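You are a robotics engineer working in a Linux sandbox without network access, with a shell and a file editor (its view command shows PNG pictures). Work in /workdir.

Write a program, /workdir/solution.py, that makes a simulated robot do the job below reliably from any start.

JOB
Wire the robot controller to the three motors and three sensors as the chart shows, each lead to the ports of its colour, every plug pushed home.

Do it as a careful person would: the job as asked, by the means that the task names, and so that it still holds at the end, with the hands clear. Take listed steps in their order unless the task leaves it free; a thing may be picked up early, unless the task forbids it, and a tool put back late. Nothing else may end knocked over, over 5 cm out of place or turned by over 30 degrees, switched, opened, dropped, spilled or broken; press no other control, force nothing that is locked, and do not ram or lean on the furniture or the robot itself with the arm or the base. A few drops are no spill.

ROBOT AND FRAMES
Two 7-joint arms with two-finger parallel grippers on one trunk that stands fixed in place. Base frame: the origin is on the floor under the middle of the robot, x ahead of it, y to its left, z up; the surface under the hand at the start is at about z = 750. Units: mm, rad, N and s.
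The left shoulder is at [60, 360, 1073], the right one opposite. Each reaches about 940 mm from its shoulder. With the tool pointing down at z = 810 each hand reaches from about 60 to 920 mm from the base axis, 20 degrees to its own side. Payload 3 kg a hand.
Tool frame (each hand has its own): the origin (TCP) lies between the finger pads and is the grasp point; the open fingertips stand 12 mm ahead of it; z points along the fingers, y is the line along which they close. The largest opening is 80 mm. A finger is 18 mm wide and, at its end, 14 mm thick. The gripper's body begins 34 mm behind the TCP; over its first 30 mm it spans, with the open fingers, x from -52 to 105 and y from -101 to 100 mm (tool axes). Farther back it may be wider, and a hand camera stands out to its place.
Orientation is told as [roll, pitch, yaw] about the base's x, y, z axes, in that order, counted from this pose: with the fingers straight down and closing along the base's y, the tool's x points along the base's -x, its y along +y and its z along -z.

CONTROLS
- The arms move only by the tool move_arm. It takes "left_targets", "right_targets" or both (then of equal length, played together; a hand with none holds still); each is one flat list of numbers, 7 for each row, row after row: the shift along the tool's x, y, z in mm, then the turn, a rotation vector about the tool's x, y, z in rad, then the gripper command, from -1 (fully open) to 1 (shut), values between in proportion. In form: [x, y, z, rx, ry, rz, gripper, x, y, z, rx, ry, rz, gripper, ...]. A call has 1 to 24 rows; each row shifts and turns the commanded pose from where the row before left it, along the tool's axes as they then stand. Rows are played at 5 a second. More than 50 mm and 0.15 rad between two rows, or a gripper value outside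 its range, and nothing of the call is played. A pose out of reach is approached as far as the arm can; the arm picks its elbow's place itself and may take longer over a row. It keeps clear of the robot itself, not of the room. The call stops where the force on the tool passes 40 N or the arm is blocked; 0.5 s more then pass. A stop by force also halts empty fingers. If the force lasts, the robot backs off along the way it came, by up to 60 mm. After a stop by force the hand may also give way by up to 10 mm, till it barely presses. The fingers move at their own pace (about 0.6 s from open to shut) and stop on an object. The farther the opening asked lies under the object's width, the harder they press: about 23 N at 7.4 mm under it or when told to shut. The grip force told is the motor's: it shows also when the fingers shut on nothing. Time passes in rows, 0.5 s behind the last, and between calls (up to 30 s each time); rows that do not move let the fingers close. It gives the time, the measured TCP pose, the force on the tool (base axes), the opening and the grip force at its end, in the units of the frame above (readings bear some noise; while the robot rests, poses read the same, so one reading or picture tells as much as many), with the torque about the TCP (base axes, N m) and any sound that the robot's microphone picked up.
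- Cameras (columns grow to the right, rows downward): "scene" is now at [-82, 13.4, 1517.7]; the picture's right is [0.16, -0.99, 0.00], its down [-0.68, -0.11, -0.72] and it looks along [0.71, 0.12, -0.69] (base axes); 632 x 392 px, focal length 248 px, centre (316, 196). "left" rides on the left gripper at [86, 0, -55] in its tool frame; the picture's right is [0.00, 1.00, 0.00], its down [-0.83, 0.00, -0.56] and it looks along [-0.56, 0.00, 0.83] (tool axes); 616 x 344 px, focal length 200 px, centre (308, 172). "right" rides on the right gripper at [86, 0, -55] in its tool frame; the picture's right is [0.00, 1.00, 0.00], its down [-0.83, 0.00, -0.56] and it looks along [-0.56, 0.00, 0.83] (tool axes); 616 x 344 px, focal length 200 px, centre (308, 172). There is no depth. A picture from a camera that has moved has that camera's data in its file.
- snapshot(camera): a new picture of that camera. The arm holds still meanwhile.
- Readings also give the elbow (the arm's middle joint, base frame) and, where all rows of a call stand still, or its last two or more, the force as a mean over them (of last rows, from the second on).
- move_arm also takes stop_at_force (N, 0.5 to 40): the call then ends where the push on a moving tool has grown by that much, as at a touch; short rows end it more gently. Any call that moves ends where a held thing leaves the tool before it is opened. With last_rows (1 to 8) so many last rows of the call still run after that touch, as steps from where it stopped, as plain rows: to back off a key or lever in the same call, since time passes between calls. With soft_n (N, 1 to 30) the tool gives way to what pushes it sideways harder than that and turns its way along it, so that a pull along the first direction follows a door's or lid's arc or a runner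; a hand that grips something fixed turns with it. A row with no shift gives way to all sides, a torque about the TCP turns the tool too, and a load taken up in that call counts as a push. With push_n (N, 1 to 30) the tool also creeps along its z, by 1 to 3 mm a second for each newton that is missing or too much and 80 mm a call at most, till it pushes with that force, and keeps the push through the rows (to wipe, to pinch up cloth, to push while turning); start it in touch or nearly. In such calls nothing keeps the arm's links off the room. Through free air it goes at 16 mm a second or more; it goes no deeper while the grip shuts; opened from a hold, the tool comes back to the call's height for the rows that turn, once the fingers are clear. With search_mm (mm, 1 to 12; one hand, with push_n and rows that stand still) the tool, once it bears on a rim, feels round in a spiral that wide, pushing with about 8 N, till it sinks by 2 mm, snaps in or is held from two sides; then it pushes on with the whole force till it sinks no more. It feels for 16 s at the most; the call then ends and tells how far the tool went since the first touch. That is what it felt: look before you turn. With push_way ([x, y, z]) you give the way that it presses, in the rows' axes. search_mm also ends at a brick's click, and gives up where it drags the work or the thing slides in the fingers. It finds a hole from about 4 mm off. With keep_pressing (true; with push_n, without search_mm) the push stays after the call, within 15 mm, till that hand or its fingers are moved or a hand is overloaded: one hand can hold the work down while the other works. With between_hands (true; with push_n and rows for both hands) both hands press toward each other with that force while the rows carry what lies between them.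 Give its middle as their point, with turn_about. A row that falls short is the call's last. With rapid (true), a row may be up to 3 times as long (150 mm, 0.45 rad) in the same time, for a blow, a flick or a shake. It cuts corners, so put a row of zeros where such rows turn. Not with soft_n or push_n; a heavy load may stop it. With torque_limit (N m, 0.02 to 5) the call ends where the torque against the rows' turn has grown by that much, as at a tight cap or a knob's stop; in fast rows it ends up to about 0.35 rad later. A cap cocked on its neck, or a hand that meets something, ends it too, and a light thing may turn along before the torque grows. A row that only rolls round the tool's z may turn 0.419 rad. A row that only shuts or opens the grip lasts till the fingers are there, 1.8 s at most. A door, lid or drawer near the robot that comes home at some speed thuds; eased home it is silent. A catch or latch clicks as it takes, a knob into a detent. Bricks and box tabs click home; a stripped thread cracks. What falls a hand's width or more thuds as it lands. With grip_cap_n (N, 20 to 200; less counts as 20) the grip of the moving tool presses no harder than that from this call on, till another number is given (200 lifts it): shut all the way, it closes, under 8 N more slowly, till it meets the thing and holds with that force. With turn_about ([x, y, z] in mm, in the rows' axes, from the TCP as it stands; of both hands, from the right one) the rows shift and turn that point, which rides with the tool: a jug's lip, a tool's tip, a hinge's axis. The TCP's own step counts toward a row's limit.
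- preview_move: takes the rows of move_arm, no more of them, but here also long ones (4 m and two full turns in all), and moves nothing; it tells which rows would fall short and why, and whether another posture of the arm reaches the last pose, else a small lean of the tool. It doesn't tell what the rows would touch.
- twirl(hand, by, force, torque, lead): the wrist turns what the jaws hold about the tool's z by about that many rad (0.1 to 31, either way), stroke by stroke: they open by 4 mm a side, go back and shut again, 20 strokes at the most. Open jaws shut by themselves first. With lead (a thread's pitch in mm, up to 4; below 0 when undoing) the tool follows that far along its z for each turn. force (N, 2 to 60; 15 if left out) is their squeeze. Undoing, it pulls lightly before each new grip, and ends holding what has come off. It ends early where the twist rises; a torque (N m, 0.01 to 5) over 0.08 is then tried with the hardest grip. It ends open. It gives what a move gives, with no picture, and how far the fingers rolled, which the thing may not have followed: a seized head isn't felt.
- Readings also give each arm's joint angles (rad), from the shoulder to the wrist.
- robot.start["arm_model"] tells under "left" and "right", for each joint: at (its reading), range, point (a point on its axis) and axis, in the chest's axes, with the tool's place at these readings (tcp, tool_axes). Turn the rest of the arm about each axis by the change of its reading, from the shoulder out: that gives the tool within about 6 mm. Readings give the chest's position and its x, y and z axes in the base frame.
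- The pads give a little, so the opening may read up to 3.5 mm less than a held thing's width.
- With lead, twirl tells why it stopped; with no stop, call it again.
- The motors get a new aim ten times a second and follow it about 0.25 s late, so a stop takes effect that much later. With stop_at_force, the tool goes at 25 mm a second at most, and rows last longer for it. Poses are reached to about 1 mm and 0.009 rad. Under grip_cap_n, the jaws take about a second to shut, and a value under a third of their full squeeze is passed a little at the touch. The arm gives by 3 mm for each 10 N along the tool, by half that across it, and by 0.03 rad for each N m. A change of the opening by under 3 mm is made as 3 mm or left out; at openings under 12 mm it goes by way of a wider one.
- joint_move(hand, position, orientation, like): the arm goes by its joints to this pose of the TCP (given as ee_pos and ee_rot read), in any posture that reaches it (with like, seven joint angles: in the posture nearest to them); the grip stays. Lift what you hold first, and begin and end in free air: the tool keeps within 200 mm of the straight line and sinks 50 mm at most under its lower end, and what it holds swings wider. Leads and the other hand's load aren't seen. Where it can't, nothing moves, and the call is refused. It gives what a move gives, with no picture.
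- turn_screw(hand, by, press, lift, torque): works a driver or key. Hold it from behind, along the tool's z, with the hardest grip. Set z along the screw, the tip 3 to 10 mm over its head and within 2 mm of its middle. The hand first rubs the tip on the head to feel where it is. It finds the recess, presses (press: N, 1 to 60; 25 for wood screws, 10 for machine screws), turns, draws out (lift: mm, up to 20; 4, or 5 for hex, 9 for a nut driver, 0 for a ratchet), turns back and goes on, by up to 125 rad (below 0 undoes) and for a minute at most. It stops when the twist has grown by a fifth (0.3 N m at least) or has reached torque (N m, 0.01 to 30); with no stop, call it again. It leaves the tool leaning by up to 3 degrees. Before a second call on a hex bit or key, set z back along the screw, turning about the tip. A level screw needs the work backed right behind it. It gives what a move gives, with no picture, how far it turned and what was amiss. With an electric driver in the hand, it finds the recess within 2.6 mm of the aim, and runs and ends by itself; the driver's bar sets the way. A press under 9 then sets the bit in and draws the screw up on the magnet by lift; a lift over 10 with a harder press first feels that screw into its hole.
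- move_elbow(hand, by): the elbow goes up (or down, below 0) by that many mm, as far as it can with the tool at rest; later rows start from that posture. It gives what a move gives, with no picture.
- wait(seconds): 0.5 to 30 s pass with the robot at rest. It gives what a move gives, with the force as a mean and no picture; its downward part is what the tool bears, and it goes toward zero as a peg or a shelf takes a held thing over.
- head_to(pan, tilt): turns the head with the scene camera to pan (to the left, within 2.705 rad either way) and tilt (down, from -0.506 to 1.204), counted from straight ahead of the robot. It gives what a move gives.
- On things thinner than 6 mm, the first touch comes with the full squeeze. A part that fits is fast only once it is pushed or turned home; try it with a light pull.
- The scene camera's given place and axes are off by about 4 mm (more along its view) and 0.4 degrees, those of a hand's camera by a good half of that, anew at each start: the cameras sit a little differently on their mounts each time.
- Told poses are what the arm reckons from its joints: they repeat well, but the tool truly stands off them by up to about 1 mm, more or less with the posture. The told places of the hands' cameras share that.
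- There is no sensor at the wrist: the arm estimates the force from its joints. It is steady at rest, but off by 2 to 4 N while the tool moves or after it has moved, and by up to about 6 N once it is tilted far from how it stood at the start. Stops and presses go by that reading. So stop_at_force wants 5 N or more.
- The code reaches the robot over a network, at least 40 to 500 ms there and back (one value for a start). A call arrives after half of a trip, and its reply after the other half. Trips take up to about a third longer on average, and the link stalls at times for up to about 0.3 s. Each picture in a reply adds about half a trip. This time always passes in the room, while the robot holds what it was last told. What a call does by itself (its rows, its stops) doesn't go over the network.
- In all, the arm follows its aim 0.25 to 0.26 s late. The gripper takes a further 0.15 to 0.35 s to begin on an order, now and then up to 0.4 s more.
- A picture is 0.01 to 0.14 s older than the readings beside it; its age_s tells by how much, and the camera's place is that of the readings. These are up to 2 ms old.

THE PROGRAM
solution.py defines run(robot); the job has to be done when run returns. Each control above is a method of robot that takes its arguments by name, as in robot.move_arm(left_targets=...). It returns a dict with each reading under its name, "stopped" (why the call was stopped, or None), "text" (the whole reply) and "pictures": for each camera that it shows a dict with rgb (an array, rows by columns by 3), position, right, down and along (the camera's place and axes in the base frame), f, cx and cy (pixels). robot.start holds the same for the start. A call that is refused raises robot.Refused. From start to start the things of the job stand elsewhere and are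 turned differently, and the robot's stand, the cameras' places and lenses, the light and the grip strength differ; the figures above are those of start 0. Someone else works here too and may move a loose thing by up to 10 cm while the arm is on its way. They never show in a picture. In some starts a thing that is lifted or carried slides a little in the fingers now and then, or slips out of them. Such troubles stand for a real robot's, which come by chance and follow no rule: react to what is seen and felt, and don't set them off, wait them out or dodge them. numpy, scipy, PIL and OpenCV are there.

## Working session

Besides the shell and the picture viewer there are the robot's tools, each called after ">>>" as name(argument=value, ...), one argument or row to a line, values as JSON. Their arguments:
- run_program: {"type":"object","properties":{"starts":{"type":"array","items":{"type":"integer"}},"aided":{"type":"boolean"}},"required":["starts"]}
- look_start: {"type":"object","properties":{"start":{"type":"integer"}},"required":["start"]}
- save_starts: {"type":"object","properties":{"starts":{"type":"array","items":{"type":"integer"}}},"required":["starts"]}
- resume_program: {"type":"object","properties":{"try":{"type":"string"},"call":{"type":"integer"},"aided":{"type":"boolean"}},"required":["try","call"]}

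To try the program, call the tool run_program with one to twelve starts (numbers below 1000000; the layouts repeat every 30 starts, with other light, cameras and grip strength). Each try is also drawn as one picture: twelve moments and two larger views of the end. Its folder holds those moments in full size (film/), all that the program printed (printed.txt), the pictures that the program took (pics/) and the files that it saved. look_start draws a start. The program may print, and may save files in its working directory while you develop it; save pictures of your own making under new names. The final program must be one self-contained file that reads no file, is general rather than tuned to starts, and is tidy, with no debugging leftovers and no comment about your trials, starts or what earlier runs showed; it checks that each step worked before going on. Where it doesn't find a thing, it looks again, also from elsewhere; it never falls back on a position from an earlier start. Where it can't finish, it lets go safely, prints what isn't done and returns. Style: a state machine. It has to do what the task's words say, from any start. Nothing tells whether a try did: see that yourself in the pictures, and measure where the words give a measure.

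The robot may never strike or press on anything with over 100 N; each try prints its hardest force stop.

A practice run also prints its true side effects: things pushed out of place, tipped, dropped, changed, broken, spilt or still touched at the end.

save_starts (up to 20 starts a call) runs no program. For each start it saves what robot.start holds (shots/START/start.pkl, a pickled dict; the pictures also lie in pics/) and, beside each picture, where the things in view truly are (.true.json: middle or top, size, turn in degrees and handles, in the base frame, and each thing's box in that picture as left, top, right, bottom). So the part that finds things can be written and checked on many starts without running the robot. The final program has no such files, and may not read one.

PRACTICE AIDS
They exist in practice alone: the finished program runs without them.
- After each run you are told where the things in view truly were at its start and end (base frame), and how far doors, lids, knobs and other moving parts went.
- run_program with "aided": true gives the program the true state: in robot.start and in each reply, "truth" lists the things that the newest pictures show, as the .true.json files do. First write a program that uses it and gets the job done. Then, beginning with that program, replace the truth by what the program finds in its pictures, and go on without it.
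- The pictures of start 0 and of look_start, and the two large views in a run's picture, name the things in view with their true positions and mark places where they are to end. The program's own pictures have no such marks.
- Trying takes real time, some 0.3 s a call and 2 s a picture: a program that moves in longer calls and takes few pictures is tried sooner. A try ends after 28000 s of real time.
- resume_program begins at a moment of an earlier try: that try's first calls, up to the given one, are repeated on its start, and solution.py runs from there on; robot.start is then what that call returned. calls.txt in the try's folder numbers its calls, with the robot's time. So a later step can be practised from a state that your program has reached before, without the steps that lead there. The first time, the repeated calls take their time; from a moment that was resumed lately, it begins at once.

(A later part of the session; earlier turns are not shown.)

```bash
cd /workdir; ls; wc -l src/*.py; cat src/g_job.py
```

```text
__pycache__
ba.py
build.sh
dbg.py
dev.py
geo.py
lg.py
lib0.py
mont.py
old
pics
pv.py
rl.py
runs
rv.py
shots
solution.py
sq.py
sq2.py
src
st1.py
st2.py
start0
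t10.py
t11.py
t12.py
t13.py
t14.py
t15.py
t16.py
t8.py
t9.py
v
x_survey.py
   86 src/a_base.py
  215 src/b_pic.py
  146 src/c_plug.py
  101 src/d_rig.py
  103 src/d_z_map.py
   85 src/e_arm.py
  259 src/f_plan.py
  352 src/g_job.py
 1347 total


# ---------------------------------------------------------------- the job

class State(Enum):
    CALIBRATE = auto()
    FIND_RIG = auto()
    SURVEY = auto()
    CHOOSE = auto()
    APPROACH = auto()
    GRASP = auto()
    MOVE_ASIDE = auto()
    CARRY = auto()
    INSERT = auto()
    PRESS = auto()
    RELEASE = auto()
    PUT_BACK = auto()
    LET_GO = auto()
    FINISH = auto()
    DONE = auto()


HOVER = 55.0
TRAVEL_Z = BENCH_Z + 130
STATION_PITCH = 80.0
ALL_COLUMNS = range(-6, 7)
MOST_ROUNDS = 45
MOST_SEARCHES = 3


class Wiring:
    """The state machine: each state is a method that returns the next state."""

    def __init__(self, robot):
        self.robot = robot
        self.arms = [Arm(robot, "left"), Arm(robot, "right")]
        self.ports = []
        self.earlier = []
        self.searches = 0
        self.columns = set(ALL_COLUMNS)
        self.scene = self.plan = self.port = self.held = None

    def run(self):
        state = State.CALIBRATE
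        while state is not State.DONE:
            state = getattr(self, state.name.lower())()

    # ---- helpers

    def use(self, arm):
        """Make this the working arm, with the other out of its way."""
        for other in self.arms:
            if other is not arm:
                other.park()
        self.arm = arm
        return arm

    def arm_for(self, pose):
        """The working arm if it gets there with ease, else the better placed one."""
        if self.arm.margin(pose) > 15 and self.arm.sign * pose[1, 3] > -150:
            return self.arm
        return max(self.arms, key=lambda arm: arm.margin(pose))

    def look_from(self, pose, arm=None):
        arm = self.use(arm or self.arm_for(pose))
        arm.move(arm.above(TRAVEL_Z), pose, opening=WIDE)
        return arm.look()

    def station(self, column):
        """A place to look at the bench from; the columns count to the left from the rig's middle."""
        away, lean = ((215, -8), (125, 4), (260, 8), (160, -14), (110, 12))[column % 2 + self.searches]
        x, y, _ = np.mean([port.pose[:3, 3] for port in self.ports], axis=0) + [-away, STATION_PITCH * column, 0]
        return hand_pose([x, y, BENCH_Z + 175], 0, np.radians(lean))

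    def columns_over(self, poses):
        """The columns from which all that lies between these poses is well seen."""
        places = [(pose - self.station(0))[1, 3] / STATION_PITCH for pose in poses]
        return set(range(int(np.floor(min(places) - 0.6)), int(np.ceil(max(places) + 0.6)) + 1)) if places else set()

    def take_stock(self, pictures):
        """Read from the pictures which ports hold plugs and where the other plugs lie."""
        for port in self.ports:
            if min(abs(picture.place[1] - port.pose[1, 3]) for picture in pictures) < 50:
                short = plug_in_port(port, pictures)
                port.filled = short is not None
                port.home = port.filled and port.home and short < 4
        self.scene = Scene(pictures, self.ports)
        self.columns |= self.columns_over([plug.pose for plug in self.scene.loose])
        if len(self.scene.plugs) < len(self.ports):
            self.columns |= set(range(-8, 9))

    def planners(self):
        """One for each loose plug, paired with a free port of its kind and colour so that the lead's ends don't cross."""
        planners = []
        for lead in product(KINDS, COLOURS):
            ports = [port for port in self.ports if (port.kind, port.colour) == lead and not port.filled]
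            plugs = sorted([plug for plug in self.scene.loose if plug[:2] == lead][:len(ports)], key=lambda plug: -plug.pose[1, 3])
            if len(plugs) == 1:
                ports.sort(key=lambda port: distance(port.pose, plugs[0].pose))
            planners += [Planner(self.scene, plug, port, self.ports, self.arms, self.earlier) for plug, port in zip(plugs, ports)]
        return planners

    def hover(self, arm, pose, opening):
        """Bring the arm over a pose; True if it got there."""
        over = shifted(pose, [0, 0, HOVER])
        for _ in range(2):
            self.use(arm).move(arm.above(TRAVEL_Z), shifted(pose, [0, 0, max(HOVER, TRAVEL_Z - pose[2, 3])]), over, opening=opening)
            if distance(arm.pose, over) < 4:
                return True
            arm.park()
        return False

    def land(self, pose, opening):
        """Bring the open fingers down to the pose; True if nothing kept them from it."""
        arm = self.arm
        arm.move(shifted(pose, [0, 0, HOVER - 5]), opening=opening, step=20)
        if arm.move(shifted(pose, [0, 0, 22]), step=5, touch=8):
            arm.move(pose, step=2, touch=8)
        return distance(arm.pose, pose) < 6

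    def find_again(self, spread, reaches):
        """The planned plug's resting pose, from a fresh picture; None if it is not there."""
        plug = self.plan.plug
        seen = fit_plug(plug.kind, plug.colour, plug.pose, [self.arm.look()], spread, reaches)
        before = resting(plug)
        now = frame([*seen.pose[:2, 3], before[2, 3]], euler(0, angles(before)[1], angles(seen.pose)[2]))
        return now if seen.score > min(0.25, plug.score / 2) else None

    def push(self, pose, force):
        """Push slowly toward a pose up to that force; True if the plug snapped home."""
        self.arm.move(pose, step=max(1.0, distance(self.arm.pose, pose) / 23.9), touch=force)
        if "snap" in self.arm.heard:
            self.port.filled = self.port.home = True
        return self.port.home

    def sight(self):
        """Look at the held plug and its port; gives the port's pose as this arm sees it, or None."""
        arm, port = self.arm, self.port
        picture = arm.look()
        plug = fit_plug(port.kind, port.colour, picture.tool @ self.held, [picture], [4, 0.5, 3, 0.02, 0.1, 0.01], (7, 6, 5, 4, 3, 2, 2))
        label = fit(label_shape(port.colour), port.pose, [picture], [2, 3, 2, 1e-4, 1e-4, 1e-4], (7, 5, 3, 2))
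        if plug.score < 0.3 or label.support < 0.4:
            return None
        self.held = invert(picture.tool) @ plug.pose
        return arm.pose @ invert(picture.tool) @ label.pose

    def aim(self, rise):
        """Line the plug up just before its port; gives the pose to push along, or None."""
        for _ in range(4):
            target = self.sight()
            if target is None:
                return None
            target = shifted(target, [0, 0, rise])
            if rig_clearance(self.port.seat() @ invert(self.held), self.arm.opening, self.ports, False) < 0:
                return None
            ready = target @ frame([-NOSE - 4, 0, 0])
            error = untwist(invert(ready) @ self.arm.pose @ self.held)
            if abs(error[0]) < 3 and np.hypot(*error[1:3]) < 0.8 and np.linalg.norm(error[3:]) < 0.025:
                return target
            self.arm.move(ready @ invert(self.held), step=4, touch=10)
        return target if np.linalg.norm(error[:3]) < 2.5 else None

    # ---- states

    def calibrate(self):
        for arm in self.arms:
            found = find_mount(Picture(self.robot.start["pictures"][arm.side], MOUNT, arm.opening))
            arm.mount = found.pose
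        return State.FIND_RIG

    def find_rig(self):
        pictures = []
        for x, ys in ((570, (330, 90)), (610, (210, -20, 450)), (520, (270, 30))):
            for arm, y in product(self.arms[::-1], ys):
                pictures.append(self.look_from(hand_pose([x, y * arm.sign, BENCH_Z + 190], 0, np.radians(25)), arm))
            self.ports = find_ports(pictures) or []
            if self.ports:
                return State.SURVEY
        return State.FINISH

    def survey(self):
        """Look over the part of the bench where work is left, and farther if a plug is not there."""
        if self.searches or all(port.home for port in self.ports):
            self.columns |= set(ALL_COLUMNS)
        pictures, pops, were_home = {}, 0, sum(port.home for port in self.ports)
        while self.columns - pictures.keys():
            column = min(self.columns - pictures.keys(), key=lambda column: -self.arm.sign * column)
            pictures[column] = self.look_from(self.station(column))
            heard = sum(arm.take_pops() for arm in self.arms)
            if heard:
                pictures, pops = {}, pops + heard
                self.columns |= set(ALL_COLUMNS)
            elif self.columns <= pictures.keys():
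                self.take_stock(list(pictures.values()))
        if pops > were_home - sum(port.home for port in self.ports):
            for port in self.ports:
                port.home = False
        return State.CHOOSE

    def choose(self):
        """Pick the next plug. A lead that has to be moved first is seen to at once, before others come to lie on it."""
        for port in self.ports:
            if port.filled and not port.home and port.presses < 3:
                self.port = port
                return State.PRESS
        if all(port.filled for port in self.ports) or len(self.earlier) >= MOST_ROUNDS:
            return State.FINISH
        planners = self.planners()
        troubles, plans = troubles_ahead(planners), [planner.best() for planner in planners]
        at_hand = {plan.plug[:2] for plan in plans if plan and plan.goal is None}
        options = [((trouble if plan.plug[:2] in at_hand else min(troubles) - 2)
                    + 0.6 * plan.cost - 0.2 * planner.mate.filled + 0.1 * (plan.arm is not self.arm), plan)
                   for planner, trouble, plan in zip(planners, troubles, plans) if plan]
        if not options:
            self.searches += 1
            return State.SURVEY if self.searches <= MOST_SEARCHES else State.FINISH
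        self.plan = min(options, key=lambda option: option[0])[1]
        self.port, self.searches = self.plan.port, 0
        self.earlier.append(self.plan)
        self.columns = self.columns_over([plug.pose for plug in self.scene.loose] + [port.pose for port in self.ports if not port.home])
        return State.APPROACH

    def approach(self):
        """Go over the plug, see that it is still there, and correct the plan by what is seen."""
        plan = self.plan
        if not self.hover(plan.arm, plan.way[-1], WIDTH[plan.plug.kind] + 22):
            return State.SURVEY
        if distance(plan.way[-1], plan.plug.pose) < 45:
            before, now = resting(plan.plug), self.find_again([2, 3, 1, 0.1, 0.05, 0.1], (7, 5, 4, 3, 2))
            if now is None or distance(now, before) > 8:
                return State.SURVEY
            way = [shifted(pose, (now - before)[:3, 3]) for pose in plan.way[:-1]] + [now @ invert(before) @ plan.way[-1]]
            self.plan = plan._replace(way=way, plug=plan.plug._replace(pose=now @ invert(before) @ plan.plug.pose))
        return State.GRASP

    def grasp(self):
        arm, plan = self.arm, self.plan
        width, pose, grip = WIDTH[plan.plug.kind], resting(plan.plug), plan.way[-1]
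        if not self.land(plan.way[0], plan.opening):
            return State.LET_GO
        if len(plan.way) > 1:
            arm.grip(max(plan.opening, width + 8))
            arm.move(*plan.way[1:], step=3, touch=10)
            now = self.find_again([8, 2, 2, 0.1, 0.1, 0.1], (12, 9, 7, 5, 4, 3, 2)) if plan.goal is None else None
            if now is not None:
                pose, grip = now, shifted(grip, (now - pose)[:3, 3])
                if rig_clearance(grip, arm.opening, self.ports) > 1:
                    arm.move(grip, step=3, touch=10)
        arm.grip(SHUT)
        if plan.goal is not None:
            return State.MOVE_ASIDE if arm.opening > 1.5 else State.LET_GO
        self.held = invert(arm.pose) @ gripped(pose, arm.pose)
        return State.CARRY if -2 < arm.opening - width < 0.8 and distance(arm.pose, grip) < 6 else State.LET_GO

    def move_aside(self):
        """Lay a plug that can't be wired as it lies in a better place."""
        arm, plan = self.arm, self.plan
        start = arm.pose
        if not arm.move(shifted(start, [0, 0, 10]), shifted(plan.goal, [0, 0, 10]), step=4, touch=7):
            arm.move(shifted(arm.pose, (start - arm.pose)[:3, 3] * [0.15, 0.15, 0]), step=4)
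        arm.move(shifted(arm.pose, [0, 0, (start - arm.pose)[2, 3] + 1]), step=3, touch=8)
        return State.LET_GO

    def carry(self):
        """Draw the plug out from under what lies on it, then go sideways, which opens the lead's bend, then to the port."""
        arm = self.arm
        entry = self.port.seat(28) @ invert(self.held)
        over = shifted(entry, [0, 0, 28])
        back = shifted(arm.pose, self.plan.retreat + [0, 0, 4])
        low = shifted(back, [min(0.0, (entry - back)[0, 3] - 25), 0, 0])
        high = shifted(low, [0, 0, (over - low)[2, 3]])
        abreast = shifted(over, [0.7 * (low - over)[0, 3], 0, 0])
        arrived = arm.move(shifted(arm.pose, [0, 0, 4]), back, low, high, abreast, over, entry, step=20, touch=14)
        return State.INSERT if arrived else State.PUT_BACK

    def insert(self):
        arm = self.arm
        for rise in (0.0, 1.2, -1.2):
            target = self.aim(rise)
            if target is None:
                break
            for force in (20, 30):
                if self.push(target @ frame([-HOME + 10, 0, 0]) @ invert(self.held), force):
                    return State.RELEASE
                if apply(invert(target) @ arm.pose @ self.held, [NOSE, 0, 0])[0] < 5 or arm.opening < 5:
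                    break
            arm.move(target @ frame([-NOSE - 8, 0, 0]) @ invert(self.held), step=4)
        return State.PUT_BACK

    def press(self):
        """Push on the shoulders of a plug that is in its port but may not be home."""
        port = self.port
        port.presses += 1
        behind = hand_pose([BODY[port.kind][0] - 23, 0, 1], 0, np.radians(13))
        arm = self.arm_for(port.seat() @ behind)
        if not self.hover(arm, port.seat() @ behind, 22):
            return State.SURVEY
        label = fit(label_shape(port.colour), port.pose, [arm.look()], [2, 3, 2, 1e-4, 1e-4, 1e-4], (7, 5, 3, 2))
        start = (label.pose if label.support > 0.4 else port.pose) @ frame([-HOME, 0, 0]) @ behind
        if self.land(start, 20):
            arm.grip(10)
            if not self.push(shifted(start, 26 * port.pose[:3, 0]), 26):
                port.home = bool(arm.stopped) and distance(arm.pose, start) > 9
        return State.RELEASE

    def release(self):
        arm, way = self.arm, self.port.pose[:3, 0]
        for _ in range(3):
            push = -arm.force @ way
            if push < 4:
                break
            arm.move(shifted(arm.pose, -way * push / 4))
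        arm.grip(max(arm.opening + 3.5, 16))
        arm.move(shifted(arm.pose, [0, 0, 22]), shifted(arm.pose, -20 * way + [0, 0, 60]), step=8)
        return State.SURVEY

    def put_back(self):
        """Lay the plug down where it was taken, if it is still in the hand."""
        arm, grip = self.arm, self.plan.way[-1]
        if arm.opening > 5:
            height = max(arm.pose[2, 3], PORT_Z + 35)
            out = shifted(arm.pose, [min(0.0, (self.port.seat(30) - arm.pose)[0, 3]), 0, 0])
            spot = shifted(grip, [min(0.0, (self.port.seat(60) - grip)[0, 3]), 0, 0])
            arm.move(out, *(shifted(pose, [0, 0, height - pose[2, 3]]) for pose in (out, spot)), step=20, touch=14)
            arm.move(shifted(arm.pose, [0, 0, (spot - arm.pose)[2, 3] + 1]), step=3, touch=8)
        return State.LET_GO

    def let_go(self):
        """Open and rise, giving way toward the rig so that no wired lead stays taut round the fingers."""
        arm = self.arm
        arm.grip(max(WIDTH[self.port.kind] + 8, arm.opening))
        for touch in (6, 6, 9, 14):
            low = arm.above(BENCH_Z + 32)
            slack = shifted(low, [np.clip(rig_clearance(low, arm.opening, self.ports) - 6, 0, 30), 0, 12])
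            if arm.move(low, slack, shifted(slack, [0, 0, max(TRAVEL_Z - slack[2, 3], 0)]), step=5, touch=touch):
                break
        return State.SURVEY

    def finish(self):
        for arm in self.arms:
            arm.park()
        if not self.ports:
            print("Not done: the controller, motors and sensors were not found.")
        for port in self.ports:
            if not port.home:
                print(f"Not done: the {port} is not pushed home.")
        return State.DONE


def run(robot):
    Wiring(robot).run()
```

```bash
cd /workdir; cat src/a_base.py src/e_arm.py src/d_rig.py
```

```text
"""Wire a robot controller to three motors and three sensors.

Lengths are mm, angles rad, poses 4 x 4 matrices in the base frame. The frame of a plug
has x toward its nose and y across its wide side; that of a port has x into it and z up.
"""
from collections import namedtuple
from dataclasses import dataclass
from enum import Enum, auto
from functools import cache
from itertools import product

import cv2
import numpy as np
from scipy.ndimage import gaussian_filter1d, uniform_filter1d
from scipy.spatial.transform import Rotation

COLOURS = ("red", "yellow", "blue")
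BENCH_Z = 750.0
PORT_Z = BENCH_Z + 45.4


# ---------------------------------------------------------------- geometry

def frame(position=(0, 0, 0), turn=None):
    pose = np.eye(4)
    pose[:3, 3] = position
    if turn is not None:
        pose[:3, :3] = turn
    return pose


def euler(roll=0.0, pitch=0.0, yaw=0.0):
    return Rotation.from_euler("xyz", [roll, pitch, yaw]).as_matrix()


def twist(step):
    """The pose made of a shift (first three) and a rotation vector (last three)."""
    return frame(step[:3], Rotation.from_rotvec(step[3:]).as_matrix())


def untwist(pose):
    return np.r_[pose[:3, 3], Rotation.from_matrix(pose[:3, :3]).as_rotvec()]


def invert(pose):
    return frame(-pose[:3, :3].T @ pose[:3, 3], pose[:3, :3].T)


def apply(pose, points):
    return np.asarray(points, float) @ pose[:3, :3].T + pose[:3, 3]


def shifted(pose, shift):
    """The pose moved along the base axes."""
    return frame(shift) @ pose


def distance(pose, other):
    return np.linalg.norm((pose - other)[:3, 3])


def angles(pose):
    """Roll, pitch and yaw."""
    return Rotation.from_matrix(pose[:3, :3]).as_euler("xyz")


def direction(yaw):
    return np.stack([np.cos(yaw), np.sin(yaw), np.zeros_like(yaw)], axis=-1)


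def ramp(value, low, high):
    return np.clip((value - low) / (high - low), 0.0, 1.0)


def box(xs, ys, zs):
    return np.array(list(product(xs, ys, zs)), float)


FINGERS_DOWN = np.diag([-1.0, 1.0, -1.0])


def hand_pose(position, yaw=0.0, lean=0.0):
    """A tool pose whose fingers lean forward from straight down."""
    return frame(position, euler(0, -lean, yaw) @ FINGERS_DOWN)




# ---------------------------------------------------------------- arms

SHOULDER = np.array([60.0, 360.0, 1073.0])
SHUT, WIDE = 0.0, 80.0


class Arm:
    """One arm with its gripper and camera."""

    def __init__(self, robot, side):
        self.robot, self.side = robot, side
        self.sign = 1 if side == "left" else -1
        self.mount = MOUNT
        self.parked = False
        self.heard = ""
        self.pops = 0
        self.read(robot.start)
        self.asked = WIDE

    def read(self, reply):
        self.pose = frame(reply[f"{self.side}_ee_pos"], euler(*reply[f"{self.side}_ee_rot"]) @ FINGERS_DOWN)
        self.force = np.array(reply[f"{self.side}_contact_force"], float)
        self.opening = reply[f"{self.side}_width"]
        self.joints = np.array(reply[f"{self.side}_joint angles"], float)
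        self.stopped = reply["stopped"]
        self.listen(reply)

    def listen(self, reply):
        sounds = " ".join(line for line in reply["text"].splitlines() if line.startswith("heard"))
        self.heard += sounds
        self.pops += sounds.count("pop")

    def take_pops(self):
        """How many plugs were heard to pop out of their ports since this was last asked."""
        pops, self.pops = self.pops, 0
        return pops

    def margin(self, pose):
        """How far the wrist would stay within the arm's reach."""
        reach = pose[:3, 3] - 207 * pose[:3, 2] - SHOULDER * [1, self.sign, 1]
        along = reach @ pose[:3, 2]
        return 719 - np.hypot(along, np.sqrt(reach @ reach - along ** 2) - 88)

    def play(self, rows, **options):
        self.heard = ""
        for first in range(0, len(rows), 24):
            targets = [float(value) for row in rows[first:first + 24] for value in (*row, 1 - self.asked / 40)]
            self.read(self.robot.move_arm(**{f"{self.side}_targets": targets}, **options))
            if self.stopped:
                return False
        return True

    def move(self, *poses, opening=None, step=45.0, touch=None):
        """Go straight through the poses; True if nothing stopped the hand. touch: the force that stops it."""
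        self.asked = self.asked if opening is None else opening
        self.parked = False
        rows, here = [], self.pose
        for pose in poses:
            shift, turn = (pose - here)[:3, 3], untwist(invert(here) @ pose)[3:]
            count = int(max(1, np.ceil(np.linalg.norm(shift) / step), np.ceil(np.linalg.norm(turn) / 0.12)))
            for done in range(count):
                axes = here[:3, :3] @ Rotation.from_rotvec(turn * done / count).as_matrix()
                rows.append(np.r_[shift @ axes, turn] / count)
            here = pose
        return self.play(rows, **({} if touch is None else {"stop_at_force": touch}))

    def grip(self, opening):
        self.asked = opening
        self.play([np.zeros(6)] * 2)

    def above(self, height):
        """The present pose, raised to that height if it is lower."""
        return shifted(self.pose, [0, 0, max(0.0, height - self.pose[2, 3])])

    def look(self):
        reply = self.robot.snapshot(camera=self.side)
        self.listen(reply)
        return Picture(reply["pictures"][self.side], self.mount, self.opening)

    def park(self):
        if not self.parked:
            self.move(self.above(BENCH_Z + 170), hand_pose([450, 480 * self.sign, BENCH_Z + 280]))
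            self.parked = True


# ---------------------------------------------------------------- the controller, motors and sensors

LABEL_RISE = 23.2
HOME = 16.0
HOLE = {"motor": box([0], (-6.5, 6.5), (-4.5, 4.5)), "sensor": turned((0, 5.0))}


@dataclass(eq=False)
class Port:
    kind: str
    colour: str
    pose: np.ndarray
    on_controller: bool
    filled: bool = False
    home: bool = False
    presses: int = 0

    def seat(self, short=0.0):
        """The pose of a plug that is that far short of home."""
        return self.pose @ frame([-HOME - short, 0, 0])

    def __str__(self):
        return f"{self.colour} {self.kind} lead at the {'controller' if self.on_controller else self.kind}"


def label_shape(colour):
    return [Part(box([0], (-11, 11), (LABEL_RISE - 7.5, LABEL_RISE + 7.5)), colour)]


def label_spots(pictures, colour):
    """Places of ports whose label would explain a patch of this colour in the pictures."""
    xs, ys = np.arange(560.0, 960.0, 4.0), np.arange(-700.0, 700.0, 2.0)
    heights = PORT_Z + LABEL_RISE + np.array([-11.5, -4.5, 0, 4.5, 11.5])
    grid = np.stack(np.meshgrid(xs, ys, heights, indexing="ij"), -1)
    total, views = 0.0, 0.0
    for picture in pictures:
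        amount = picture.amount(colour, grid)
        band, border = amount[..., 1:4].mean(axis=-1), amount[..., [0, 4]].mean(axis=-1)
        inside = np.mean([np.roll(band, k, axis=1) for k in (-4, -3, 3, 4)], axis=0)
        beside = np.mean([np.roll(band, k, axis=1) for k in (-8, 8)], axis=0)
        offset = grid[:, :, 2] - picture.place
        seen = picture.shows(grid[:, :, 2]) & (np.abs(offset[..., 1]) < 1.1 * offset[..., 0])
        seen = uniform_filter1d(seen.astype(float), 13, axis=1) > 0.99
        total = total + seen * (inside - beside - uniform_filter1d(border, 9, axis=1))
        views = views + seen
    response = cv2.GaussianBlur((total / (views + 0.3)).astype(np.float32), None, 1.0)
    peaks = (response > 0.25) & (response >= cv2.dilate(response, np.ones((15, 15), np.uint8)))
    return [(response[i, j], np.array([xs[i], ys[j], PORT_Z])) for i, j in zip(*np.nonzero(peaks))]


def squareness(pictures, pose):
    """How much darker the corners of a square hole at this port are than its surroundings."""
    shares = []
    for picture in pictures:
        def light(points):
            return picture.read(picture.rgb, picture.project(apply(pose, points))).mean()

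        if picture.shows(apply(pose, box([0], (-9, 9), (-7, 7)))).all():
            shares.append((light(box([0], (-3, 3), (-5.5, 5.5))) - light(box([0], (-5.3, 5.3), (-2, 2))))
                          / light(box([0], (-9, 9), (-7, 7))))
    return np.mean(shares) if shares else 0.0


def find_ports(pictures):
    """The twelve ports from left to right, or None unless all are found."""
    spots = {colour: label_spots(pictures, colour) for colour in COLOURS}

    def along_line(x, slope):
        near = {colour: [spot for spot in spots[colour] if abs(spot[1][0] - x - slope * spot[1][1]) < 14] for colour in COLOURS}
        return [(colour, *spot) for colour in COLOURS for spot in sorted(near[colour], key=lambda s: -s[0])[:4]]

    row = max((along_line(x, slope) for x in np.arange(560, 960, 5) for slope in np.linspace(-0.2, 0.2, 11)),
              key=lambda labels: sum(response for _, response, _ in labels))
    if len(row) < 12:
        return None
    row.sort(key=lambda label: -label[2][1])
    colours, places = [label[0] for label in row], np.array([label[2] for label in row])
    if any(set(colours[first:first + 3]) != set(COLOURS) for first in (0, 3, 6, 9)):
        return None
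    for spread in ([5, 3, 0.5], [0.3, 2, 0.5]):
        slope, x = np.polyfit(places[:, 1], places[:, 0], 1)
        starts = [frame([x + slope * y, y, PORT_Z], euler(yaw=-np.arctan(slope))) for y in places[:, 1]]
        poses = [fit(label_shape(colour), start, pictures, spread + [1e-4] * 3, (4, 3, 2)).pose
                 for colour, start in zip(colours, starts)]
        places = np.array([pose[:3, 3] for pose in poses])
    square = np.array([squareness(pictures, pose) for pose in poses])
    kinds = KINDS if square[:6].sum() > square[6:].sum() else KINDS[::-1]
    return [Port(kinds[index // 6], colour, pose, 3 <= index < 9) for index, (colour, pose) in enumerate(zip(colours, poses))]


def plug_in_port(port, pictures):
    """How far short of home a plug sits in the port, judged against the port's label; None if it is empty."""
    views = nearest_views(pictures, port.seat())
    plug = max((fit_plug(port.kind, port.colour, port.seat(short), views, [3, 2, 1, 0.01, 0.05, 0.05]) for short in (0, 6)),
               key=lambda plug: plug.score)
    if plug.score < 0.2:
        return None
    label = fit(label_shape(port.colour), port.pose, views, [2, 2, 1, 1e-4, 1e-4, 1e-4], (4, 3, 2))
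    return -HOME - apply(invert(label.pose), plug.pose[:3, 3])[0]
```

```bash
cd /workdir; cat src/f_plan.py src/d_z_map.py
```

```text
# ---------------------------------------------------------------- ways to take a plug

RIG_HEIGHT = 100.0
CABLE_LENGTH = 430.0
FLOOR = BENCH_Z + 1.2
OVER_CABLES = BENCH_Z + 5.6
TRACK_STEP = 3.0
FLAT = np.radians(3)
MOST_YAW = 2.1
SIDESTEPS = (0, 14, -14, 22, -22, 30, -30, 40, -40)
HAND_HULL = np.vstack([box(np.linspace(-20, 20, 9), np.linspace(-100, 100, 41), [-34]),
                       box((-52, -40, -28), (-15, 0, 15), [-47])])

# The fingers land at way[0], slide on to way[-1], shut, and draw the plug back by retreat.
# Then the hand lays it down at goal or, where there is no goal, takes it to the port.
Plan = namedtuple("Plan", "cost plug port arm opening way retreat goal")


def resting(plug):
    """The pose in which the jaws will hold a plug: unrolled, and flat if it lies on the bench."""
    (x, y, z), (_, pitch, yaw) = plug.pose[:3, 3], angles(plug.pose)
    if z < PLUG_Z + 2.5:
        z, pitch = PLUG_Z, 0.0
    return frame([x, y, z], euler(0, pitch, yaw))


def grasp_pose(point, floor, yaw, lean):
    """The hand over a point, its fingertips at the height of floor."""
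    return hand_pose([point[0], point[1], floor + 9 * np.sin(lean) + 12 * np.cos(lean)], yaw, lean)


def heading(hand):
    """The yaw of what the hand would hold."""
    return np.arctan2(-hand[0, 1], hand[1, 1])


def gripped(pose, hand):
    """Where a plug at this pose lies once the jaws have shut on it: midway between them and square to them."""
    ahead, offset = direction(heading(hand)), (pose - hand)[:3, 3]
    return frame(hand[:3, 3] + (offset @ ahead) * ahead + [0, 0, offset[2]], euler(0, angles(pose)[1], heading(hand)))


def rig_clearance(pose, opening, ports, with_plugs=True):
    """The least gap between the hand and the rig with the plugs that are in it."""
    to_rig = invert(min(ports, key=lambda port: distance(port.pose, pose)).pose)
    points = apply(to_rig @ pose, np.vstack([HAND_HULL] + finger_parts(opening)))
    left, right = (apply(to_rig, port.pose[:3, 3])[1] for port in (ports[0], ports[-1]))
    gap = np.max([-points[:, 0], points[:, 1] - left - 40, right - 40 - points[:, 1],
                  points[:, 2] + PORT_Z - BENCH_Z - RIG_HEIGHT], axis=0).min()
    for port in ports:
        if port.filled and with_plugs and distance(port.pose, pose) < 170:
            offset = points - apply(to_rig, port.pose[:3, 3])
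            for length, radius in ((29, 10), (45, 4)):
                nearest = np.clip(offset[:, :1], -length, 0) * [1, 0, 0]
                gap = min(gap, np.linalg.norm(offset - nearest, axis=1).min() - radius)
    return gap


class Planner:
    """The ways to get one loose plug nearer to its port.

    The track is a line from ahead of the nose through the plug and on along its cable. The fingers
    land astride it where there is room, or beside it and step over it, and then slide along it.
    Both push other leads out of the way.
    """

    def __init__(self, scene, plug, port, ports, arms, earlier):
        self.scene, self.plug, self.port, self.ports, self.arms = scene, plug, port, ports, arms
        self.earlier = [plan for plan in earlier if plan.port is port]
        self.mate = next(other for other in ports if other is not port and (other.kind, other.colour) == plug[:2])
        self.pose = resting(plug)
        self.place, self.yaw, self.width = self.pose[:3, 3], angles(self.pose)[2], WIDTH[plug.kind]
        self.path = scene.trace(plug)
        self.heights = scene.obstacles(plug, self.path)
        line = np.vstack([apply(self.pose, [[60, 0, 0], [0, 0, 0]]), self.path])
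        line = np.vstack([line, line[-1] + 90 * (line[-1] - line[-2]) / np.linalg.norm(line[-1] - line[-2])])
        lengths = np.r_[0, np.cumsum(np.linalg.norm(np.diff(line, axis=0), axis=1))] - 60
        self.backs = np.arange(-45, max(lengths[-2] - 9, 75), TRACK_STEP)
        ahead, self.track, behind = (np.transpose([np.interp(self.backs + k, lengths, axis) for axis in line.T]) for k in (-12, 0, 12))
        self.yaws = np.unwrap(np.arctan2(*(ahead - behind).T[1::-1]))
        self.tops = self.track[:, 2] + np.interp(self.backs, (24, 27, 42, 72), (9.5, 5, 4, 1))
        self.landings = cache(self.landings)

    def crowding(self, points, yaws, opening, floor, ceiling=np.inf, margin=0.0):
        """How much is in the fingers' way at these points, between two heights: about 1 for a cable across one finger."""
        side = opening / 2 + 15 + margin
        ahead, aside, _ = box(np.arange(-9 - margin, 12.1 + margin, 1.5), np.linspace(-side, side, int(side / 0.75)), [0]).T[..., None]
        spots = points[:, None] + ahead * direction(yaws)[..., None, :] + aside * direction(yaws + np.pi / 2)[..., None, :]
        share = self.scene.read(np.sign(self.heights), spots).T
        height = BENCH_Z + self.scene.read(self.heights, spots).T / np.maximum(share, 1e-3)
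        share = share * ramp(height - floor, -1.5, 1.5) * ramp(ceiling - height, -3, 3)
        return np.where(np.abs(aside[:, 0]) < opening / 2, 2.0, 1.0) @ share / 45

    def landings(self, opening, floor):
        """For each sidestep and each point of the track: how hard it is to get the fingers astride it there."""
        beneath = self.crowding(self.track, self.yaws, opening, floor, self.tops + 3)
        return np.array([self.crowding(self.track + side * direction(self.yaws + np.pi / 2), self.yaws, opening, self.tops)
                         + beneath + 0.1 + 0.003 * abs(side) if side else self.crowding(self.track, self.yaws, opening, floor)
                         for side in SIDESTEPS])

    def dragging(self, point, shifts):
        """How far the fingers would drag other leads, on each of these shifts from a point."""
        lengths = np.linalg.norm(shifts, axis=1)
        along = shifts / lengths[:, None]
        ahead, aside, _ = box(np.arange(15, 170, 2.0), np.linspace(-18, 18, 7), [0]).T[..., None]
        spots = point + ahead[..., None] * along + aside[..., None] * np.cross([0, 0, 1], along)
        met = self.scene.read(np.sign(self.heights), spots) * np.maximum(lengths + 18 - ahead, 0)
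        return met.sum(axis=0) / 28

    def repeats(self, points, end, moving):
        """How often the fingers have landed (end 0) or shut (end -1) at these points before, for a move or not."""
        return sum(np.linalg.norm((points - plan.way[end][:3, 3])[..., :2], axis=-1) < 15
                   for plan in self.earlier if (plan.goal is not None) == moving)

    def strain(self, arm, *poses):
        """How ill the arm is suited to these poses."""
        margin = min(arm.margin(pose) for pose in poses)
        across = max(-arm.sign * pose[1, 3] for pose in poses)
        tries = sum(plan.arm is arm for plan in self.earlier)
        return np.inf if margin < 6 else 0.3 * ramp(margin, 40, 6) + 0.4 * ramp(across, 0, 300) + 0.05 * min(tries, 4)

    def clear(self, opening, *poses):
        return all(rig_clearance(pose, opening, self.ports) > 3 for pose in poses)

    def approach(self, index, floor, yaw, lean, moving):
        """The best (cost, opening, way, retreat) for fingers that are to shut at that index of the track, or None."""
        grip = grasp_pose(self.track[index], floor, yaw, lean)
        swept, length = np.cumsum(self.landings(self.width + 8, FLOOR)[0]), np.abs(self.backs - self.backs[index])
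        slide = 0.2 + 0.01 * np.abs(swept - swept[index]) + 0.003 * length + 0.02 * np.maximum(length - 60, 0) + 0.2 * (self.backs < 0)
        thickness = np.where((self.backs > -37) & (self.backs < 28), self.width, 11.0)
        skew = abs(np.sin(yaw - self.yaws[index]))
        thickness[index] += 20 * skew
        openings = (16, self.width + 5, self.width + 8, self.width + 12, self.width + 18)
        costs = np.array([np.where(length > 0, 2.5 * self.landings(opening, FLOOR) + slide, 2.5 * self.landings(opening, floor))
                          + np.interp(opening - thickness, (4.9, 5, 12, 30), (99, 0.14, 0, 0.1)) for opening in openings])
        costs += 0.3 * self.repeats(self.track, 0, moving)
        half_turns = np.pi * np.round((yaw - self.yaws[index]) / np.pi)
        above = self.scene.read(self.heights, self.track[:, None] + np.outer((-6, 0, 6), direction(self.yaw + np.pi / 2))).max(axis=1) > 7
        for choice, tilt in product(np.argsort(costs, axis=None)[:200], (FLAT, lean)):
            wide, step, start = np.unravel_index(choice, costs.shape)
            stops = range(start, index, 4 if start < index else -4)
            way = [grasp_pose(self.track[k], FLOOR, self.yaws[k] + half_turns, tilt) for k in stops] + [grip]
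            if step:
                over = shifted(way[0], [0, 0, self.tops[start] - (FLOOR if stops else floor)])
                way = [shifted(over, SIDESTEPS[step] * direction(self.yaws[start] + np.pi / 2)), over] + way
            if self.clear(max(openings[wide], self.width + 8) if way[1:] else openings[wide], *way[-2:], way[0]):
                riding = self.backs[above & (self.backs > -NOSE - 6) & (self.backs < (0 if step else self.backs[start] + 10))]
                retreat = np.clip(riding.max() + NOSE + 12, 20, 70) if riding.size and not moving else 0.0
                cost = costs.flat[choice] + 0.004 * retreat + 0.3 * (tilt > FLAT) + skew + 0.6 * self.repeats(self.track[index], -1, moving)
                return cost, openings[wide], way, retreat * -direction(self.yaw)
        return None

    def direct(self):
        """Plans that take the plug by its body to the port."""
        if abs(self.yaw) > MOST_YAW or self.plug.kind == "motor" and abs(np.sin(angles(self.plug.pose)[0])) > 0.65:
            return
        for index, high in product(np.flatnonzero((self.backs >= 3) & (self.backs <= 9)), range(1 + (self.plug.kind == "motor"))):
            floor = max(self.track[index, 2] - 6.3, OVER_CABLES if high else FLOOR)
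            options = []
            for skew in (0.0, 0.15, 0.3, 0.45):
                yaw = self.yaw - np.sign(self.yaw) * min(skew, abs(self.yaw))
                for lean in np.radians([13, 18, 22, 25]):
                    grip = grasp_pose(self.track[index], floor, yaw, lean)
                    pushed = self.port.seat() @ invert(gripped(self.pose, grip)) @ grip
                    if self.clear(self.width + 5 + 20 * skew, grip) and rig_clearance(pushed, self.width, self.ports, False) > 3:
                        options += [(self.strain(arm, grip, shifted(pushed, [6, 0, 0])) + abs(lean - 0.31), yaw, lean, arm) for arm in self.arms]
                if any(option[0] < np.inf for option in options):
                    break
            cost, yaw, lean, arm = min(options, key=lambda option: option[0], default=(np.inf, None, None, None))
            found = cost < np.inf and self.approach(index, floor, yaw, lean, False)
            if found:
                yield Plan(cost + found[0] + 0.02 * (self.backs[index] - 3) + 0.3 * high, self.plug, self.port, arm, *found[1:], None)

    def places(self, yaw):
        """Shifts of the plug over the bench, and how badly it would lie after each, with that heading."""
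        shifts = np.vstack([far * direction(np.linspace(0, 2 * np.pi, 24, endpoint=False)) for far in range(30, 151, 15)])
        costs = sum(self.crowding(self.place + shifts, yaw, self.width + 12, FLOOR, margin=margin) / 4 for margin in (0, 6, 14))
        out = -apply(invert(self.port.pose), self.place + shifts)[:, 0]
        costs += 3 * ramp(out, 130, 40) + 3 * ramp(out, 220, 300) + 0.002 * np.linalg.norm(shifts, axis=1)
        grip = grasp_pose(self.place, FLOOR, yaw, 0.38)
        pushed = grasp_pose(self.port.seat(-3)[:3, 3], PORT_Z - 6.3, 0.0, 0.38)
        able = [arm for arm in self.arms if arm.margin(pushed) > 6] or self.arms
        costs += [ramp(max(arm.margin(shifted(grip, shift)) for arm in able), 30, -90) * 4 for shift in shifts]
        return shifts, costs

    def moves(self):
        """Plans that take the plug, or its cable as near to it as may be, and lay it down in a better place."""
        turn = np.clip(np.clip(self.yaw, -0.9, 0.9) - self.yaw, -1.2, 1.2)
        shifts, costs = self.places(self.yaw + turn)
        for index in np.flatnonzero((self.backs == 6) | (self.backs >= 24) & (self.backs % 12 == 0)):
            point, slack = self.track[index], max(self.backs[index] - 24, 0)
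            chord = (self.place - point) / np.linalg.norm(self.place - point)
            sway = np.linalg.norm(shifts + np.maximum(-shifts @ chord, 0)[:, None] * chord, axis=1)
            total = costs + sway * slack / 6000 + 0.006 * slack + 0.025 * self.dragging(point, shifts)
            if self.mate.filled:
                span = np.linalg.norm(point + shifts - self.mate.seat()[:3, 3], axis=1) + slack
                total += 5 * ramp(span, CABLE_LENGTH - 90, CABLE_LENGTH - 20)
            motion = frame(point + shifts[total.argmin()], euler(yaw=turn * (slack < 30))) @ frame(-point)
            floor = max(point[2] - 6.3, FLOOR) if slack < 30 else BENCH_Z + 0.3
            options = []
            for lean, skew in product((FLAT, 0.3), (0, -0.4, 0.4)):
                yaw = (self.yaws[index] + np.pi / 2) % np.pi - np.pi / 2 + skew
                grip = grasp_pose(point, floor, yaw, lean)
                if self.clear(self.width + 5, grip, motion @ grip):
                    options += [(self.strain(arm, grip, motion @ grip) + abs(skew) / 2 + lean * slack / 30, yaw, lean, arm) for arm in self.arms]
            cost, yaw, lean, arm = min(options, key=lambda option: option[0], default=(np.inf, None, None, None))
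            found = cost < np.inf and self.approach(index, floor, yaw, lean, True)
            if found:
                yield Plan(1.5 + 0.7 * total.min() + cost + found[0], self.plug, self.port, arm, *found[1:], motion @ found[2][-1])

    def best(self):
        """The cheapest plan, or None."""
        plans = list(self.direct())
        if all(plan.cost > 1.5 for plan in plans):
            plans += self.moves()
        return min(plans, key=lambda plan: plan.cost, default=None)


# ---------------------------------------------------------------- the order of the plugs

def leg(end, other, seated):
    """Roughly where a lead runs from one end to its bend, given where its other end is."""
    half = (other - end) / 2
    out = np.array([-abs(half[1]), half[0] * np.sign(half[1])])
    bend = half + out * np.sqrt(max((CABLE_LENGTH / 2) ** 2 / (half @ half + 1) - 1, 0))
    share = np.linspace(0.1, 1, 20)
    return end + bend * np.c_[share, share ** (1.8 if seated else 1)]


def pushed_place(second, first):
    """Where a plug is left when the other end of its stiff lead has been taken to its port."""
    ahead, aside, _ = apply(invert(first.pose), first.port.seat()[:3, 3])
    return second.place + 0.7 * max(ahead - abs(aside), 0) * (first is not second) * direction(second.yaw)


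def troubles_ahead(planners):
    """For each plug: how many will lie under a cable or at the rig's foot, if it goes first and the rest in the best order."""
    every = np.arange(len(planners))
    mates = [next((j for j in every if planners[j].port is planner.mate), i) for i, planner in enumerate(planners)]
    places = np.array([[planner.place, pushed_place(planner, planners[mate])] for planner, mate in zip(planners, mates)])[..., :2]
    cover = np.zeros((len(every), 2, 2, len(every), 2))
    for i, (planner, mate) in enumerate(zip(planners, mates)):
        seat, mate_seat = planner.port.seat()[:2, 3], planner.mate.seat()[:2, 3]
        legs = ((planner.path[:, :2], leg(places[i, 1], mate_seat, False)),
                (leg(seat, places[mate, 1], True), leg(seat, mate_seat, True)))
        for done, mate_done in product((0, 1), repeat=2):
            gaps = np.linalg.norm(places[:, :, None] - legs[done][mate_done], axis=-1).min(axis=-1)
            cover[i, done, mate_done] = ramp(gaps, 45, 18)
        cover[i, :, :, i] = 1.5 * ramp(seat[0] - places[i, :, 0], 45, 10)

    @cache
    def troubles(done):
        second = np.array(done)[mates]
        now = cover[every, done, second][:, every, second].sum(axis=0)
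        return {i: now[i] + min(troubles(done[:i] + (1,) + done[i + 1:]).values(), default=0.0) for i in every if not done[i]}

    return list(troubles((0,) * len(every)).values()) if planners else []


# ---------------------------------------------------------------- the bench as last seen

CELL = 2.0
LEVELS = BENCH_Z + np.arange(2.5, 52, 3.0)
TRACE_STEP = 6.0


def paint(image, pixels, value):
    """Fill the convex outline of the pixels."""
    cv2.fillConvexPoly(image, cv2.convexHull(np.round(pixels * 8).astype(np.int32)), value, shift=3)


def cable_tints(picture, plugs, panel):
    """A picture's cable colours, and for each pixel the height below which it can't tell of a cable."""
    red, yellow, blue = map(picture.tint, COLOURS)
    tints = cv2.dilate(np.dstack([red * (yellow < 0.2), yellow, blue]), np.ones((2, 2), np.uint8))
    shade = np.zeros(picture.hidden.shape, np.float32)
    things = [([panel], "blue", np.inf)]
    for plug in plugs:
        parts = [apply(plug.pose, part.points) for part in plug_shape(plug.kind, plug.colour)[1:]]
        things.append((parts, plug.colour, plug.pose[2, 3] + 4))
    for parts, colour, height in things:
        mask = np.zeros_like(picture.hidden)
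        for points in parts:
            paint(mask, picture.project(points), 1)
        mask = cv2.dilate(mask, np.ones((5, 5), np.uint8)) > 0
        tints[mask, COLOURS.index(colour)] = 0
        shade[mask] = np.minimum(height, LEVELS[-1] + 1)
    return tints, shade


class Scene:
    """The loose plugs and, carved out of several pictures, a map from above of each colour's cables."""

    def __init__(self, pictures, ports):
        face = np.mean([port.pose[0, 3] for port in ports])
        ys = [picture.place[1] for picture in pictures]
        window = (face - 400, face - 8), (min(ys) - 170, max(ys) + 170)
        self.corner = np.array(window)[:, 0]
        self.loose = [plug for plug in gather_plugs(pictures, window)
                      if all(distance(plug.pose, port.seat(3)) > 13 for port in ports)]
        self.plugs = self.loose + [Plug(port.kind, port.colour, port.seat(), 1.0) for port in ports if port.filled]
        panel = np.vstack([apply(port.pose, box([0], (-28, 28), (-42, 42))) for port in ports if port.on_controller])
        self.cables = self.carve(pictures, window, panel)

    def carve(self, pictures, window, panel):
        """For each colour and cell: the height at which a cable runs there; 0 where there is none."""
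        xs, ys = (np.arange(low, high, CELL) for low, high in window)
        points = np.stack(np.meshgrid(xs, ys, LEVELS, indexing="ij"), -1).reshape(-1, 3)
        views, votes = np.zeros(len(points)), np.zeros((len(points), len(COLOURS)))
        for picture in sorted(pictures, key=lambda picture: picture.place[0]):
            tints, shade = cable_tints(picture, self.plugs, panel)
            pixels = picture.project(points)
            tinted = picture.read(tints, pixels + 0.5) > 0.35
            telling = picture.shows(points) & (points[:, 2] > picture.read(shade, pixels))
            keep = ~telling | tinted.any(axis=1)
            points, views, votes = points[keep], (views + telling)[keep], (votes + tinted * telling[:, None])[keep]
        cables = {}
        for colour, count in zip(COLOURS, votes.T):
            cable = points[(count >= 2) & (count > 0.5 * views)]
            cells = tuple(np.round(self.cells(cable)).astype(int).T)
            heights, number = np.zeros((2, len(xs), len(ys)), np.float32)
            np.add.at(heights, cells, cable[:, 2] - BENCH_Z)
            np.add.at(number, cells, 1)
            cables[colour] = heights / np.maximum(number, 1)
        return cables

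    def cells(self, points):
        return (points[..., :2] - self.corner) / CELL

    def read(self, layer, points):
        return Picture.read(layer, self.cells(points)[..., ::-1])

    def trace(self, plug):
        """Points along a plug's cable, from its boot on, for as far as it can be followed."""
        own = cv2.GaussianBlur(np.sign(self.cables[plug.colour]), None, 1.2)
        crossing = 0.4 * cv2.GaussianBlur(np.sign(sum(self.cables.values())), None, 1.2)
        ground = np.maximum(np.minimum(own, 0.8), crossing)
        paths = apply(plug.pose, [[[BODY[plug.kind][0] - 12, 0, 0]]])
        yaws, scores, bends = np.array([angles(plug.pose)[2] + np.pi]), np.zeros(1), np.linspace(-0.36, 0.36, 7)
        for _ in range(32):
            yaws = (yaws[:, None] + bends).ravel()
            paths = np.repeat(paths, len(bends), axis=0)
            paths = np.concatenate([paths, paths[:, -1:] + TRACE_STEP * direction(yaws)[:, None]], axis=1)
            scores = (scores[:, None] - 2 * bends ** 2).ravel() + self.read(ground, paths[:, -1])
            best = np.argsort(-scores)[:150]
            paths, yaws, scores = paths[best], yaws[best], scores[best]
        return paths[0, :np.argmax(np.cumsum(self.read(own, paths[0]) - 0.15)) + 1]

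    def obstacles(self, plug, path):
        """A map of the heights of all but this plug and the stretch of its cable along the path."""
        layer = self.cables[plug.colour].copy()
        line = np.vstack([apply(plug.pose, [NOSE, 0, 0]), path])
        cv2.polylines(layer, [np.round(self.cells(line)[:, ::-1]).astype(np.int32)], False, 0, 7)
        paint(layer, self.cells(apply(plug.pose, box((-26, 30), (-13, 13), [0])))[:, ::-1], 0)
        layer = np.max([layer] + [self.cables[colour] for colour in COLOURS if colour != plug.colour], axis=0)
        for other in self.plugs:
            if other is not plug:
                for part in plug_shape(other.kind, other.colour)[1:]:
                    paint(layer, self.cells(apply(other.pose, part.points))[:, ::-1], other.pose[2, 3] + 5 - BENCH_Z)
        return layer
```

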